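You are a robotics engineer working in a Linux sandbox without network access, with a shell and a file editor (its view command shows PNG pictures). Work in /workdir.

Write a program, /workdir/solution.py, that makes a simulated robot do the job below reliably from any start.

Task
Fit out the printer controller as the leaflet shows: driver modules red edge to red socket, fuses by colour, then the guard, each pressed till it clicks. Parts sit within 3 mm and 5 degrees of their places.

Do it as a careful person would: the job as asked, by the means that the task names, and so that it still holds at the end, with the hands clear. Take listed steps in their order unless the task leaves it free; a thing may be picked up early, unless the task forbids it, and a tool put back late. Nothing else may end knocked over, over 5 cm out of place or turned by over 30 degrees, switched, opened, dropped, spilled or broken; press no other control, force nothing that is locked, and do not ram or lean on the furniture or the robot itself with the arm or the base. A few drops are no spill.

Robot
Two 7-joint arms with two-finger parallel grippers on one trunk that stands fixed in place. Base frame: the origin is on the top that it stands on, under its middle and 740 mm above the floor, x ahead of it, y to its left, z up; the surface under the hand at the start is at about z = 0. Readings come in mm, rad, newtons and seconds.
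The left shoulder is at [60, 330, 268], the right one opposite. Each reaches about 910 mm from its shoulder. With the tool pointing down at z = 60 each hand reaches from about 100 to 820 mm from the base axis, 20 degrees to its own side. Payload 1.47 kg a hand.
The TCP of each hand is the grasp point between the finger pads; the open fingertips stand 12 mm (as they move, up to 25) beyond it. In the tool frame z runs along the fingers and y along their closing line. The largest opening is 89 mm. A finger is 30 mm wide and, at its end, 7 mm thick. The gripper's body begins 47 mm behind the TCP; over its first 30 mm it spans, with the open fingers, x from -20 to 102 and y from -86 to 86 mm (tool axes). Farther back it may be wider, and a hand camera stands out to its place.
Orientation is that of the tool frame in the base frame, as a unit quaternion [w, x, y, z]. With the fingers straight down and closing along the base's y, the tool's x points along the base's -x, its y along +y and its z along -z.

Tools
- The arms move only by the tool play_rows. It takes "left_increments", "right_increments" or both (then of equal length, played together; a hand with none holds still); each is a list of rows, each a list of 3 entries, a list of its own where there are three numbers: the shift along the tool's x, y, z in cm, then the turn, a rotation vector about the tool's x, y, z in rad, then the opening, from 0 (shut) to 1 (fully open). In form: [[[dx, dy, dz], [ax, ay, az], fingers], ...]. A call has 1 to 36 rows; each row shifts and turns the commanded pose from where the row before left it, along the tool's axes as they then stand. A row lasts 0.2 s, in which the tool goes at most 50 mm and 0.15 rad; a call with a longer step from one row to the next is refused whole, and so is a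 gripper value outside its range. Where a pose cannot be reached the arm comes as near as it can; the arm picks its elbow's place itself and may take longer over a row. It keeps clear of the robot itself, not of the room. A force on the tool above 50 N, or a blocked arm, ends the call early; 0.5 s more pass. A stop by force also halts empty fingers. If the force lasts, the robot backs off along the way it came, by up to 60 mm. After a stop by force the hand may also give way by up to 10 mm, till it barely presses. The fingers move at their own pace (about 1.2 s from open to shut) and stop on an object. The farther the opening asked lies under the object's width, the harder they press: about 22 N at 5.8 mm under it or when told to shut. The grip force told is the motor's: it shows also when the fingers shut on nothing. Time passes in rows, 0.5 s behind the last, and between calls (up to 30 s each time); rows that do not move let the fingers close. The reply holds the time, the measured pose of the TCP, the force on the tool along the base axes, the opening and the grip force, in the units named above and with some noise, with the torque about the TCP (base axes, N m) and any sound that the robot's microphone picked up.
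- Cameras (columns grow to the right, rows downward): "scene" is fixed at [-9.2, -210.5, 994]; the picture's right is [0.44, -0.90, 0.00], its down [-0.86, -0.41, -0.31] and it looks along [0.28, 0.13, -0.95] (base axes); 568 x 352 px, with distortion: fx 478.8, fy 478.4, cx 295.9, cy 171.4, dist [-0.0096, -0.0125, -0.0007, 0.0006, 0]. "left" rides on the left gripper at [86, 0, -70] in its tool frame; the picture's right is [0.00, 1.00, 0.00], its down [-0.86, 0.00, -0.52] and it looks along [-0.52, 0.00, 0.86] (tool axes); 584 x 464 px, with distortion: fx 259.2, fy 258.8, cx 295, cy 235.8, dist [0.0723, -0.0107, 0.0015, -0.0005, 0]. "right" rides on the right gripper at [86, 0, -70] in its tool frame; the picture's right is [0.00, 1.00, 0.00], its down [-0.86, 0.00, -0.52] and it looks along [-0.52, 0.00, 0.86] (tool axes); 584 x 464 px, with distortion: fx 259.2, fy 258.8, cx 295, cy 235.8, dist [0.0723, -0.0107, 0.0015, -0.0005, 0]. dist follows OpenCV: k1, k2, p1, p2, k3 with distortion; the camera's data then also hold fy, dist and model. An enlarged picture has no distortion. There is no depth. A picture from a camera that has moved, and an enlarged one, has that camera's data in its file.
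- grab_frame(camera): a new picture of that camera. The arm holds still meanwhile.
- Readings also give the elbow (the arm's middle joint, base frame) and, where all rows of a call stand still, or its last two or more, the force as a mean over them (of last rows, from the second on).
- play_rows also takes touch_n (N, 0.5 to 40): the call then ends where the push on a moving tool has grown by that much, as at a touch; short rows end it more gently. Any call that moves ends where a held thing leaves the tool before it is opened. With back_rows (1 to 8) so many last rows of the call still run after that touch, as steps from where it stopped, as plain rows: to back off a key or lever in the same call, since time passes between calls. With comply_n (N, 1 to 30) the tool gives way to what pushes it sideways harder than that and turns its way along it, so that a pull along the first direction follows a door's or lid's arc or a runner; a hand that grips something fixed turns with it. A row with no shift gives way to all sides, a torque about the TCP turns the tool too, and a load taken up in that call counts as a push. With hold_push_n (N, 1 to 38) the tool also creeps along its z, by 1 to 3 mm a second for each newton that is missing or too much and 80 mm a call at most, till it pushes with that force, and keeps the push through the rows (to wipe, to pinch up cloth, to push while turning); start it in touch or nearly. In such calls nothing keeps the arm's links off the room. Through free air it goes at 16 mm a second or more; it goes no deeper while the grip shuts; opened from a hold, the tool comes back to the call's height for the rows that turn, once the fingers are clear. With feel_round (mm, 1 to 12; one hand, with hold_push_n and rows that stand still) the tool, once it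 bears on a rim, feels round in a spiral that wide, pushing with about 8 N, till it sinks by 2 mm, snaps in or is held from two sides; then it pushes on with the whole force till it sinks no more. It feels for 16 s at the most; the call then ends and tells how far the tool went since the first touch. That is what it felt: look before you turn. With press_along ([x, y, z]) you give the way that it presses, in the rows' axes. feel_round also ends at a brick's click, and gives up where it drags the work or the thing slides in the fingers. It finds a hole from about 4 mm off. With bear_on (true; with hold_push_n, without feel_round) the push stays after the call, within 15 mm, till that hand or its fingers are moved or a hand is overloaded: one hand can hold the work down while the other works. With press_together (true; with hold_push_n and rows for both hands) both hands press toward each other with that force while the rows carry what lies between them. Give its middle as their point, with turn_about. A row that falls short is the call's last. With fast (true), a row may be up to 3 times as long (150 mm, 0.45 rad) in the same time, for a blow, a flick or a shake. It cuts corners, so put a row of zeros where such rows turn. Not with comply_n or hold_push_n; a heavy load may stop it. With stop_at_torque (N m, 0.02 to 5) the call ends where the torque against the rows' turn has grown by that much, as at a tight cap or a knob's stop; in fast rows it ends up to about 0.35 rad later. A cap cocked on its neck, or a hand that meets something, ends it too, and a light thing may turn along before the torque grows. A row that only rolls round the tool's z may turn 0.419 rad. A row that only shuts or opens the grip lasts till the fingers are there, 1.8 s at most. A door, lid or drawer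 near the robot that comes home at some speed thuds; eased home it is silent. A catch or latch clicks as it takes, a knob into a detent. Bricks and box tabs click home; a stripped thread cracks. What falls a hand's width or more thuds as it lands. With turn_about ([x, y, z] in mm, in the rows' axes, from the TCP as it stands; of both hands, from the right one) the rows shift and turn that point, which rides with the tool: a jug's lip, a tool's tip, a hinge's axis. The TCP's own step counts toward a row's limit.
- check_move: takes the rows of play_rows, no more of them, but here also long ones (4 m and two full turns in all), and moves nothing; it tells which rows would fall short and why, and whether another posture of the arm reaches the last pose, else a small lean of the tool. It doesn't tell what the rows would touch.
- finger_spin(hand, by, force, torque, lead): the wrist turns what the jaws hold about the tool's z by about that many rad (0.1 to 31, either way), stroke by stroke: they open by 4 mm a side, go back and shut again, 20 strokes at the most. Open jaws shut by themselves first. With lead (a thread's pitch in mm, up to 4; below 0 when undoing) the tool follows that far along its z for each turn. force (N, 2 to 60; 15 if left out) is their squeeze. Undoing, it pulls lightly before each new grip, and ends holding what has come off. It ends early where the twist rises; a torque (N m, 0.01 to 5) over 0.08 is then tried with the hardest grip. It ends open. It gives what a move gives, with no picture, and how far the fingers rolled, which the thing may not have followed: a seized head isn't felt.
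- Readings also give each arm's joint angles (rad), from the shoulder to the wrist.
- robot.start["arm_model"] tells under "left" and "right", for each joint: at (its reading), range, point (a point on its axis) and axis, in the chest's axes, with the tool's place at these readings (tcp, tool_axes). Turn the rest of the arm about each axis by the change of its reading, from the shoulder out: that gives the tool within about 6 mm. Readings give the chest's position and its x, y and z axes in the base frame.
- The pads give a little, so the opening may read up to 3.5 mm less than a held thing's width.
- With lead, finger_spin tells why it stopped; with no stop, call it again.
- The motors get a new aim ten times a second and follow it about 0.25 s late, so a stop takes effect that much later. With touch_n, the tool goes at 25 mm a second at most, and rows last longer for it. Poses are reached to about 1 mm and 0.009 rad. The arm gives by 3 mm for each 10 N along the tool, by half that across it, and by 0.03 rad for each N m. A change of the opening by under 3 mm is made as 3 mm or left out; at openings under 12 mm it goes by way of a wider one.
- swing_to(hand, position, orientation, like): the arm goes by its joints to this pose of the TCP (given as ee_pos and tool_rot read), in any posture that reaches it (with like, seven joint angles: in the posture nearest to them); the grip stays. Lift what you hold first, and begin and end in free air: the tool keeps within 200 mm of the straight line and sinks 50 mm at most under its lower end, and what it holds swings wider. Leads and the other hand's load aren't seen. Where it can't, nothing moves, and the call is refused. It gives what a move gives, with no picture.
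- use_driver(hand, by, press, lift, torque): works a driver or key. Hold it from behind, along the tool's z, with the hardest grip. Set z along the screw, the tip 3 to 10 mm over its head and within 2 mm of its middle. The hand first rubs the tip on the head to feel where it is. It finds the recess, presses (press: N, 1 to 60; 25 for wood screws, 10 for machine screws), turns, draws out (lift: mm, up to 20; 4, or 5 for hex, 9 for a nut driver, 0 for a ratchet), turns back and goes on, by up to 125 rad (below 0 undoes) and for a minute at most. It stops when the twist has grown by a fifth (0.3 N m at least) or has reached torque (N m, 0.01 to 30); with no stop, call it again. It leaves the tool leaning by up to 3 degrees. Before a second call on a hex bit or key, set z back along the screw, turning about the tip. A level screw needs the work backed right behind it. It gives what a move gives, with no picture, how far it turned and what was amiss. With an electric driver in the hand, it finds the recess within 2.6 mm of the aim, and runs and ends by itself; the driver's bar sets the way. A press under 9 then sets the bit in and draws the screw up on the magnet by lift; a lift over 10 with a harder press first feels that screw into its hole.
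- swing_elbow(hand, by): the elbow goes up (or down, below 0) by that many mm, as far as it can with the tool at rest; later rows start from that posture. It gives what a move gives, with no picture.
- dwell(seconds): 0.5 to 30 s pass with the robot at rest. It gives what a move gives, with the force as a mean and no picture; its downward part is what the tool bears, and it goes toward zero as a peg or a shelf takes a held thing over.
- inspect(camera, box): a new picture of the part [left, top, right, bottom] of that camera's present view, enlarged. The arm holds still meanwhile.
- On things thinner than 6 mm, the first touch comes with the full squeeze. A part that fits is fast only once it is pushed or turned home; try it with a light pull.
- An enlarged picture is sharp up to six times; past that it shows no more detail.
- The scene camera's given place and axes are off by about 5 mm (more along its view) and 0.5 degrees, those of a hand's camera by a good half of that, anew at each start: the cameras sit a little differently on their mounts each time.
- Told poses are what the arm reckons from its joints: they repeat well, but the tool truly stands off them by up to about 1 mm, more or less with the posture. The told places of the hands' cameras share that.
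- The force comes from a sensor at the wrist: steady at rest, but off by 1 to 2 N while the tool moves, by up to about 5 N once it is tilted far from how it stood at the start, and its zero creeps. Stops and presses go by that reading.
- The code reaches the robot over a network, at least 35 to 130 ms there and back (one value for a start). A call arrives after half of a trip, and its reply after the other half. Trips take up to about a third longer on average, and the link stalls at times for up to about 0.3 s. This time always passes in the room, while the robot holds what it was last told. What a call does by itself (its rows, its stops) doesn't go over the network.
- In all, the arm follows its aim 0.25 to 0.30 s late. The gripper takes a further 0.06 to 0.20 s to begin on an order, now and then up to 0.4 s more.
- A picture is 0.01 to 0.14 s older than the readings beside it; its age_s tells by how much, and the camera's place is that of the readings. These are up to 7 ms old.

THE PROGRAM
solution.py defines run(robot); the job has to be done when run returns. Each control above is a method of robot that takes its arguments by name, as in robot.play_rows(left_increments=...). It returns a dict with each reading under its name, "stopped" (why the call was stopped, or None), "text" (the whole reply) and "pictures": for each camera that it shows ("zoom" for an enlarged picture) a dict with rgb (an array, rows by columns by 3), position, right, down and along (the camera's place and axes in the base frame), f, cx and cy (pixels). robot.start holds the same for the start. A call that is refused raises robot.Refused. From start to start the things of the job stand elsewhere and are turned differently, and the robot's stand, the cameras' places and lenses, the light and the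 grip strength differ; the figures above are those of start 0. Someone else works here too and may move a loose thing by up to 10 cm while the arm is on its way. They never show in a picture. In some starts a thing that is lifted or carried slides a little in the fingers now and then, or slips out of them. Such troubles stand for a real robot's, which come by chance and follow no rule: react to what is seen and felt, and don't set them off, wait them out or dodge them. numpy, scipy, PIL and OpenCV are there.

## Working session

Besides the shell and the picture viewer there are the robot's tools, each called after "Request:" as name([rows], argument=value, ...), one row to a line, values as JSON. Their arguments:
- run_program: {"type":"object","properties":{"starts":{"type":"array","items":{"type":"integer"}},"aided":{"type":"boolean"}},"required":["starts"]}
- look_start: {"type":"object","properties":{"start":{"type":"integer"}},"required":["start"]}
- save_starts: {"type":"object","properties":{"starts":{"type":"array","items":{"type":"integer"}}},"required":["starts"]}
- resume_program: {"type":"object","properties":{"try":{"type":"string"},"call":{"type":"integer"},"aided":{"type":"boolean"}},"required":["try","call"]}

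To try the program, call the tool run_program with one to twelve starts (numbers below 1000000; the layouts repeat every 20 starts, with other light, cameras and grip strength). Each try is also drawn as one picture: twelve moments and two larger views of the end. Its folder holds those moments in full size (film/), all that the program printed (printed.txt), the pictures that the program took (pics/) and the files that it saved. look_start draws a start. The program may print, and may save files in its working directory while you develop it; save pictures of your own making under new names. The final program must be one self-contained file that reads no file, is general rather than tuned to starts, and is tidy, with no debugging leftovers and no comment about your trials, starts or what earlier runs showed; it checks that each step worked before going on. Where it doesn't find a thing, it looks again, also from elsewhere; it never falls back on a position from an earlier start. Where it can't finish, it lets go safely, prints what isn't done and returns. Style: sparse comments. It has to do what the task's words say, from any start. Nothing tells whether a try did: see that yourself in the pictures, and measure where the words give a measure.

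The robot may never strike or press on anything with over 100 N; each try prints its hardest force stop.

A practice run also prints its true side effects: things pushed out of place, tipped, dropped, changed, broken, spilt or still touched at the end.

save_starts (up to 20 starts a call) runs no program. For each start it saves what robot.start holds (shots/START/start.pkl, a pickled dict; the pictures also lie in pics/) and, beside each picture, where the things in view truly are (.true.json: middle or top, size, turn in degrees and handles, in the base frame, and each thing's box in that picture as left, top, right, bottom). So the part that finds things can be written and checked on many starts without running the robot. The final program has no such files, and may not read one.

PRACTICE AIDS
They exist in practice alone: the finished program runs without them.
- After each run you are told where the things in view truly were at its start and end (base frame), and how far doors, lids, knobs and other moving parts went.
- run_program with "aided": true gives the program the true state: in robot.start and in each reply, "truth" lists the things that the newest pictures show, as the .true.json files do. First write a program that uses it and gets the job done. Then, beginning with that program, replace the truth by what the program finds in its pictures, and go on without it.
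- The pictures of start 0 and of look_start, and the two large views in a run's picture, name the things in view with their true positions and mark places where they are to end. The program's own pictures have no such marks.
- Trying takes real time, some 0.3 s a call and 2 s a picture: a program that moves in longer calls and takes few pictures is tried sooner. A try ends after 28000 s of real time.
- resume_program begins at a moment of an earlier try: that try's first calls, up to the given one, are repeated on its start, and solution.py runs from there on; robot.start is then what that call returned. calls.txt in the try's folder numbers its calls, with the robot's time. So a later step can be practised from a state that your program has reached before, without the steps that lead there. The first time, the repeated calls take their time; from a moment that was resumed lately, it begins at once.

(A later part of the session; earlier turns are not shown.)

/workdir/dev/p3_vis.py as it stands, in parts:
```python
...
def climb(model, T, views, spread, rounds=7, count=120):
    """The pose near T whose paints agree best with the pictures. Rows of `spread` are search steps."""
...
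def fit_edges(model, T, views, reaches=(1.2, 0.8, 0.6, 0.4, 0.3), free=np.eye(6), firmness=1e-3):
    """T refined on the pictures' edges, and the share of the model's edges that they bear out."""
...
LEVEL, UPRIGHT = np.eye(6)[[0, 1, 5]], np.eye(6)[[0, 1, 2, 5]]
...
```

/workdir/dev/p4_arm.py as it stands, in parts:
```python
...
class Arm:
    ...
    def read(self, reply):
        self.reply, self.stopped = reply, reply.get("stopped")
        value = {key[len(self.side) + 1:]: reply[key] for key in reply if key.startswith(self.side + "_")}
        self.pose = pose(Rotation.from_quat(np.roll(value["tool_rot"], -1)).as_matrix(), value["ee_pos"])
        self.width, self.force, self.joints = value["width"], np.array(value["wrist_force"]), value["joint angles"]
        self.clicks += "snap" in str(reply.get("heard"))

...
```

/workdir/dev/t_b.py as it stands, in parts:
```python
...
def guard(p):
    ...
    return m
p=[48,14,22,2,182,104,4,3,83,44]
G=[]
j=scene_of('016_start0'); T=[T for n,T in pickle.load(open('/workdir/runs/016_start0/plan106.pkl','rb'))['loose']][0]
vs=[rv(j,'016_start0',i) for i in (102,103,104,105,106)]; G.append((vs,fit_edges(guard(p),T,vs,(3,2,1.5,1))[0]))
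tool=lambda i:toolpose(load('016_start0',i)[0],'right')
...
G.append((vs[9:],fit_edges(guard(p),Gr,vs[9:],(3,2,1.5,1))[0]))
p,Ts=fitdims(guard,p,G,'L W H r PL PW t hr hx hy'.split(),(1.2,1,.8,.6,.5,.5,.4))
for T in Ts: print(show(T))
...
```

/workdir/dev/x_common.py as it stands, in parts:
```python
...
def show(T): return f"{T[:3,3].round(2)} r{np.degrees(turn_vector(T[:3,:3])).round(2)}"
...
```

View /workdir/v/a.png

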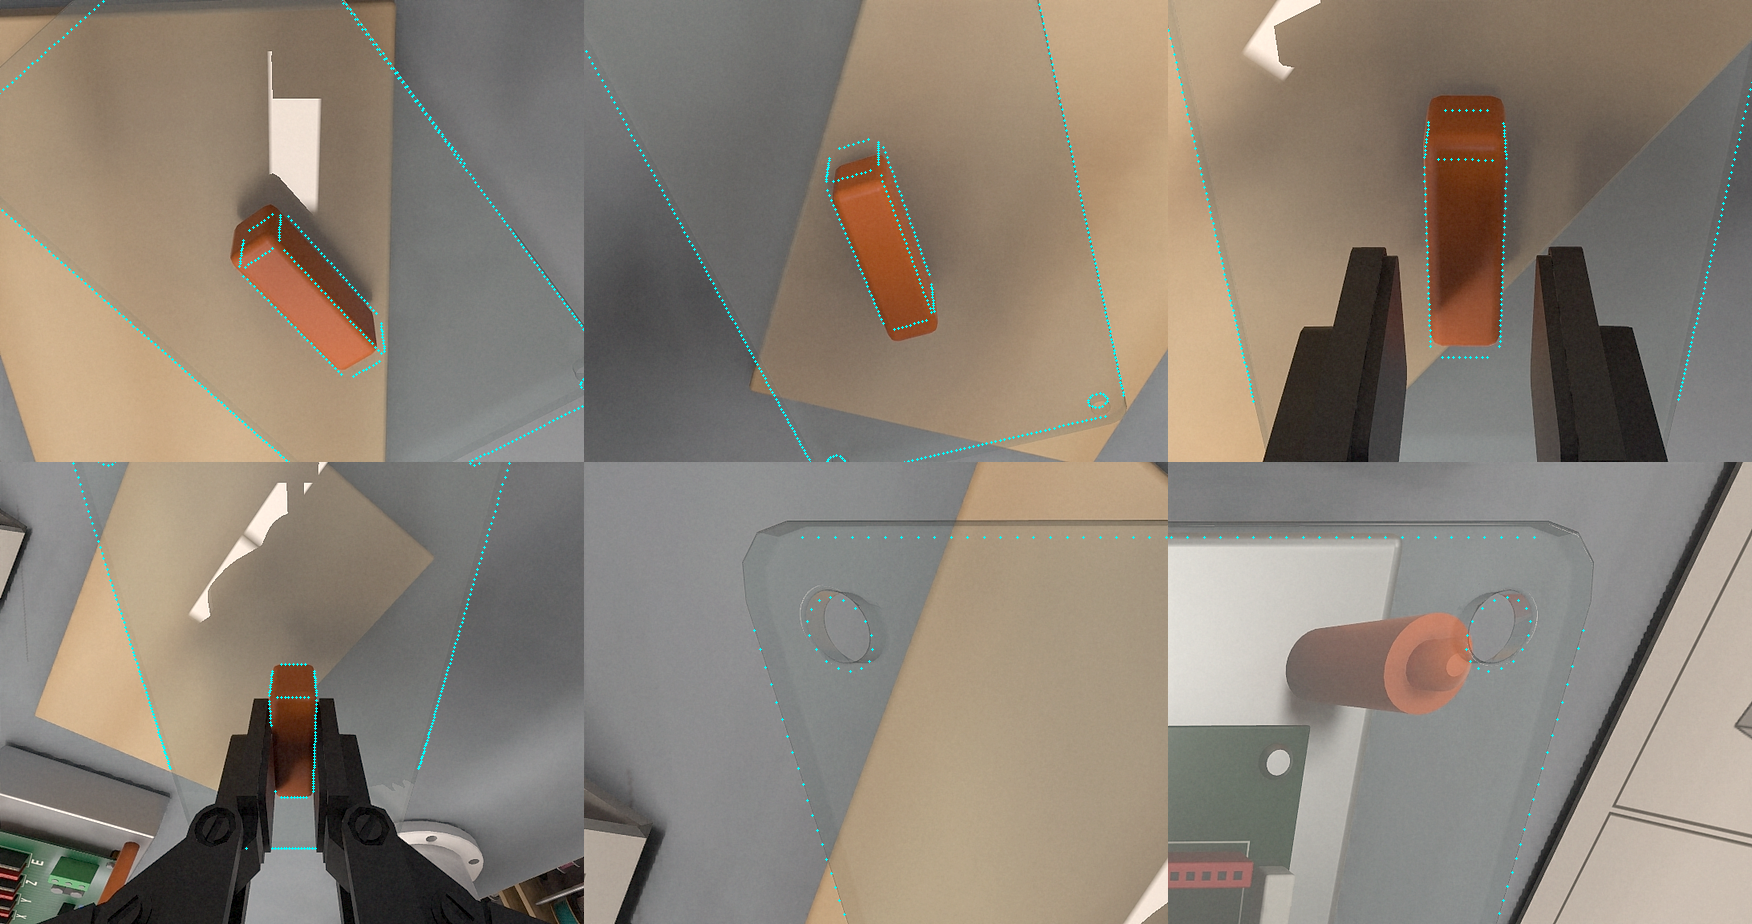

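```bash
cd /workdir/dev; python3 - <<'E'
s=open('t_b.py').read()
s=s.replace("p=[48,14,22,2,182,104,4,3,83,44]","p=[48,14,22,2,184,104,4,3,83,44]")
s=s.replace("G.append((vs,fit_edges(guard(p),T,vs,(3,2,1.5,1))[0]))","T=climb(guard(p),T,vs,UPRIGHT*(3,3,1,0,0,.02))[0]; print(show(T)); G.append((vs,fit_edges(guard(p),T,vs,(1.5,1))[0]))")
s=s.replace("(3,2,1.5,1))[0]))","(1.5,1))[0]))").replace("(1.2,1,.8,.6,.5,.5,.4))","(1.2,1.2,1,1,.8,.6,.5,.5,.4,.4),prior=.05)")
open('t_b.py','w').write(s)
E
python3 t_b.py
```

```text
[ 274.5  -442.79    8.57] r[ -0.66   0.16 128.84]
1.2 share 0.587 {'L': 47.5, 'W': 13.65, 'H': 20.63, 'r': 1.14, 'PL': 183.32, 'PW': 103.92, 't': 2.98, 'hr': 2.99, 'hx': 82.86, 'hy': 44.03}
1.2 share 0.637 {'L': 47.06, 'W': 13.49, 'H': 20.47, 'r': 0.63, 'PL': 182.51, 'PW': 103.83, 't': 3.08, 'hr': 2.98, 'hx': 82.89, 'hy': 43.97}
1 share 0.726 {'L': 46.85, 'W': 13.41, 'H': 20.58, 'r': 0.39, 'PL': 181.97, 'PW': 103.71, 't': 3.35, 'hr': 2.97, 'hx': 82.84, 'hy': 43.93}
1 share 0.761 {'L': 46.72, 'W': 13.36, 'H': 20.65, 'r': 0.21, 'PL': 181.68, 'PW': 103.62, 't': 3.54, 'hr': 2.97, 'hx': 82.78, 'hy': 43.91}
0.8 share 0.762 {'L': 46.66, 'W': 13.34, 'H': 20.75, 'r': 0.17, 'PL': 181.52, 'PW': 103.55, 't': 3.7, 'hr': 2.96, 'hx': 82.74, 'hy': 43.89}
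0.6 share 0.762 {'L': 46.63, 'W': 13.34, 'H': 20.84, 'r': 0.16, 'PL': 181.43, 'PW': 103.51, 't': 3.79, 'hr': 2.96, 'hx': 82.71, 'hy': 43.88}
0.5 share 0.763 {'L': 46.62, 'W': 13.33, 'H': 20.91, 'r': 0.16, 'PL': 181.37, 'PW': 103.48, 't': 3.86, 'hr': 2.96, 'hx': 82.68, 'hy': 43.87}
0.5 share 0.761 {'L': 46.62, 'W': 13.33, 'H': 20.95, 'r': 0.18, 'PL': 181.32, 'PW': 103.46, 't': 3.9, 'hr': 2.96, 'hx': 82.66, 'hy': 43.86}
0.4 share 0.763 {'L': 46.64, 'W': 13.33, 'H': 20.99, 'r': 0.19, 'PL': 181.29, 'PW': 103.45, 't': 3.93, 'hr': 2.96, 'hx': 82.64, 'hy': 43.85}
0.4 share 0.762 {'L': 46.66, 'W': 13.33, 'H': 21.01, 'r': 0.2, 'PL': 181.26, 'PW': 103.44, 't': 3.95, 'hr': 2.96, 'hx': 82.63, 'hy': 43.85}
[ 275.2  -443.19    9.89] r[  0.1   -0.26 129.04]
[ 5.31 -0.09 28.67] r[  -0.28 -179.93    0.1 ]
[ 5.22 -0.17 28.56] r[  -0.26 -179.97   -0.27]
```

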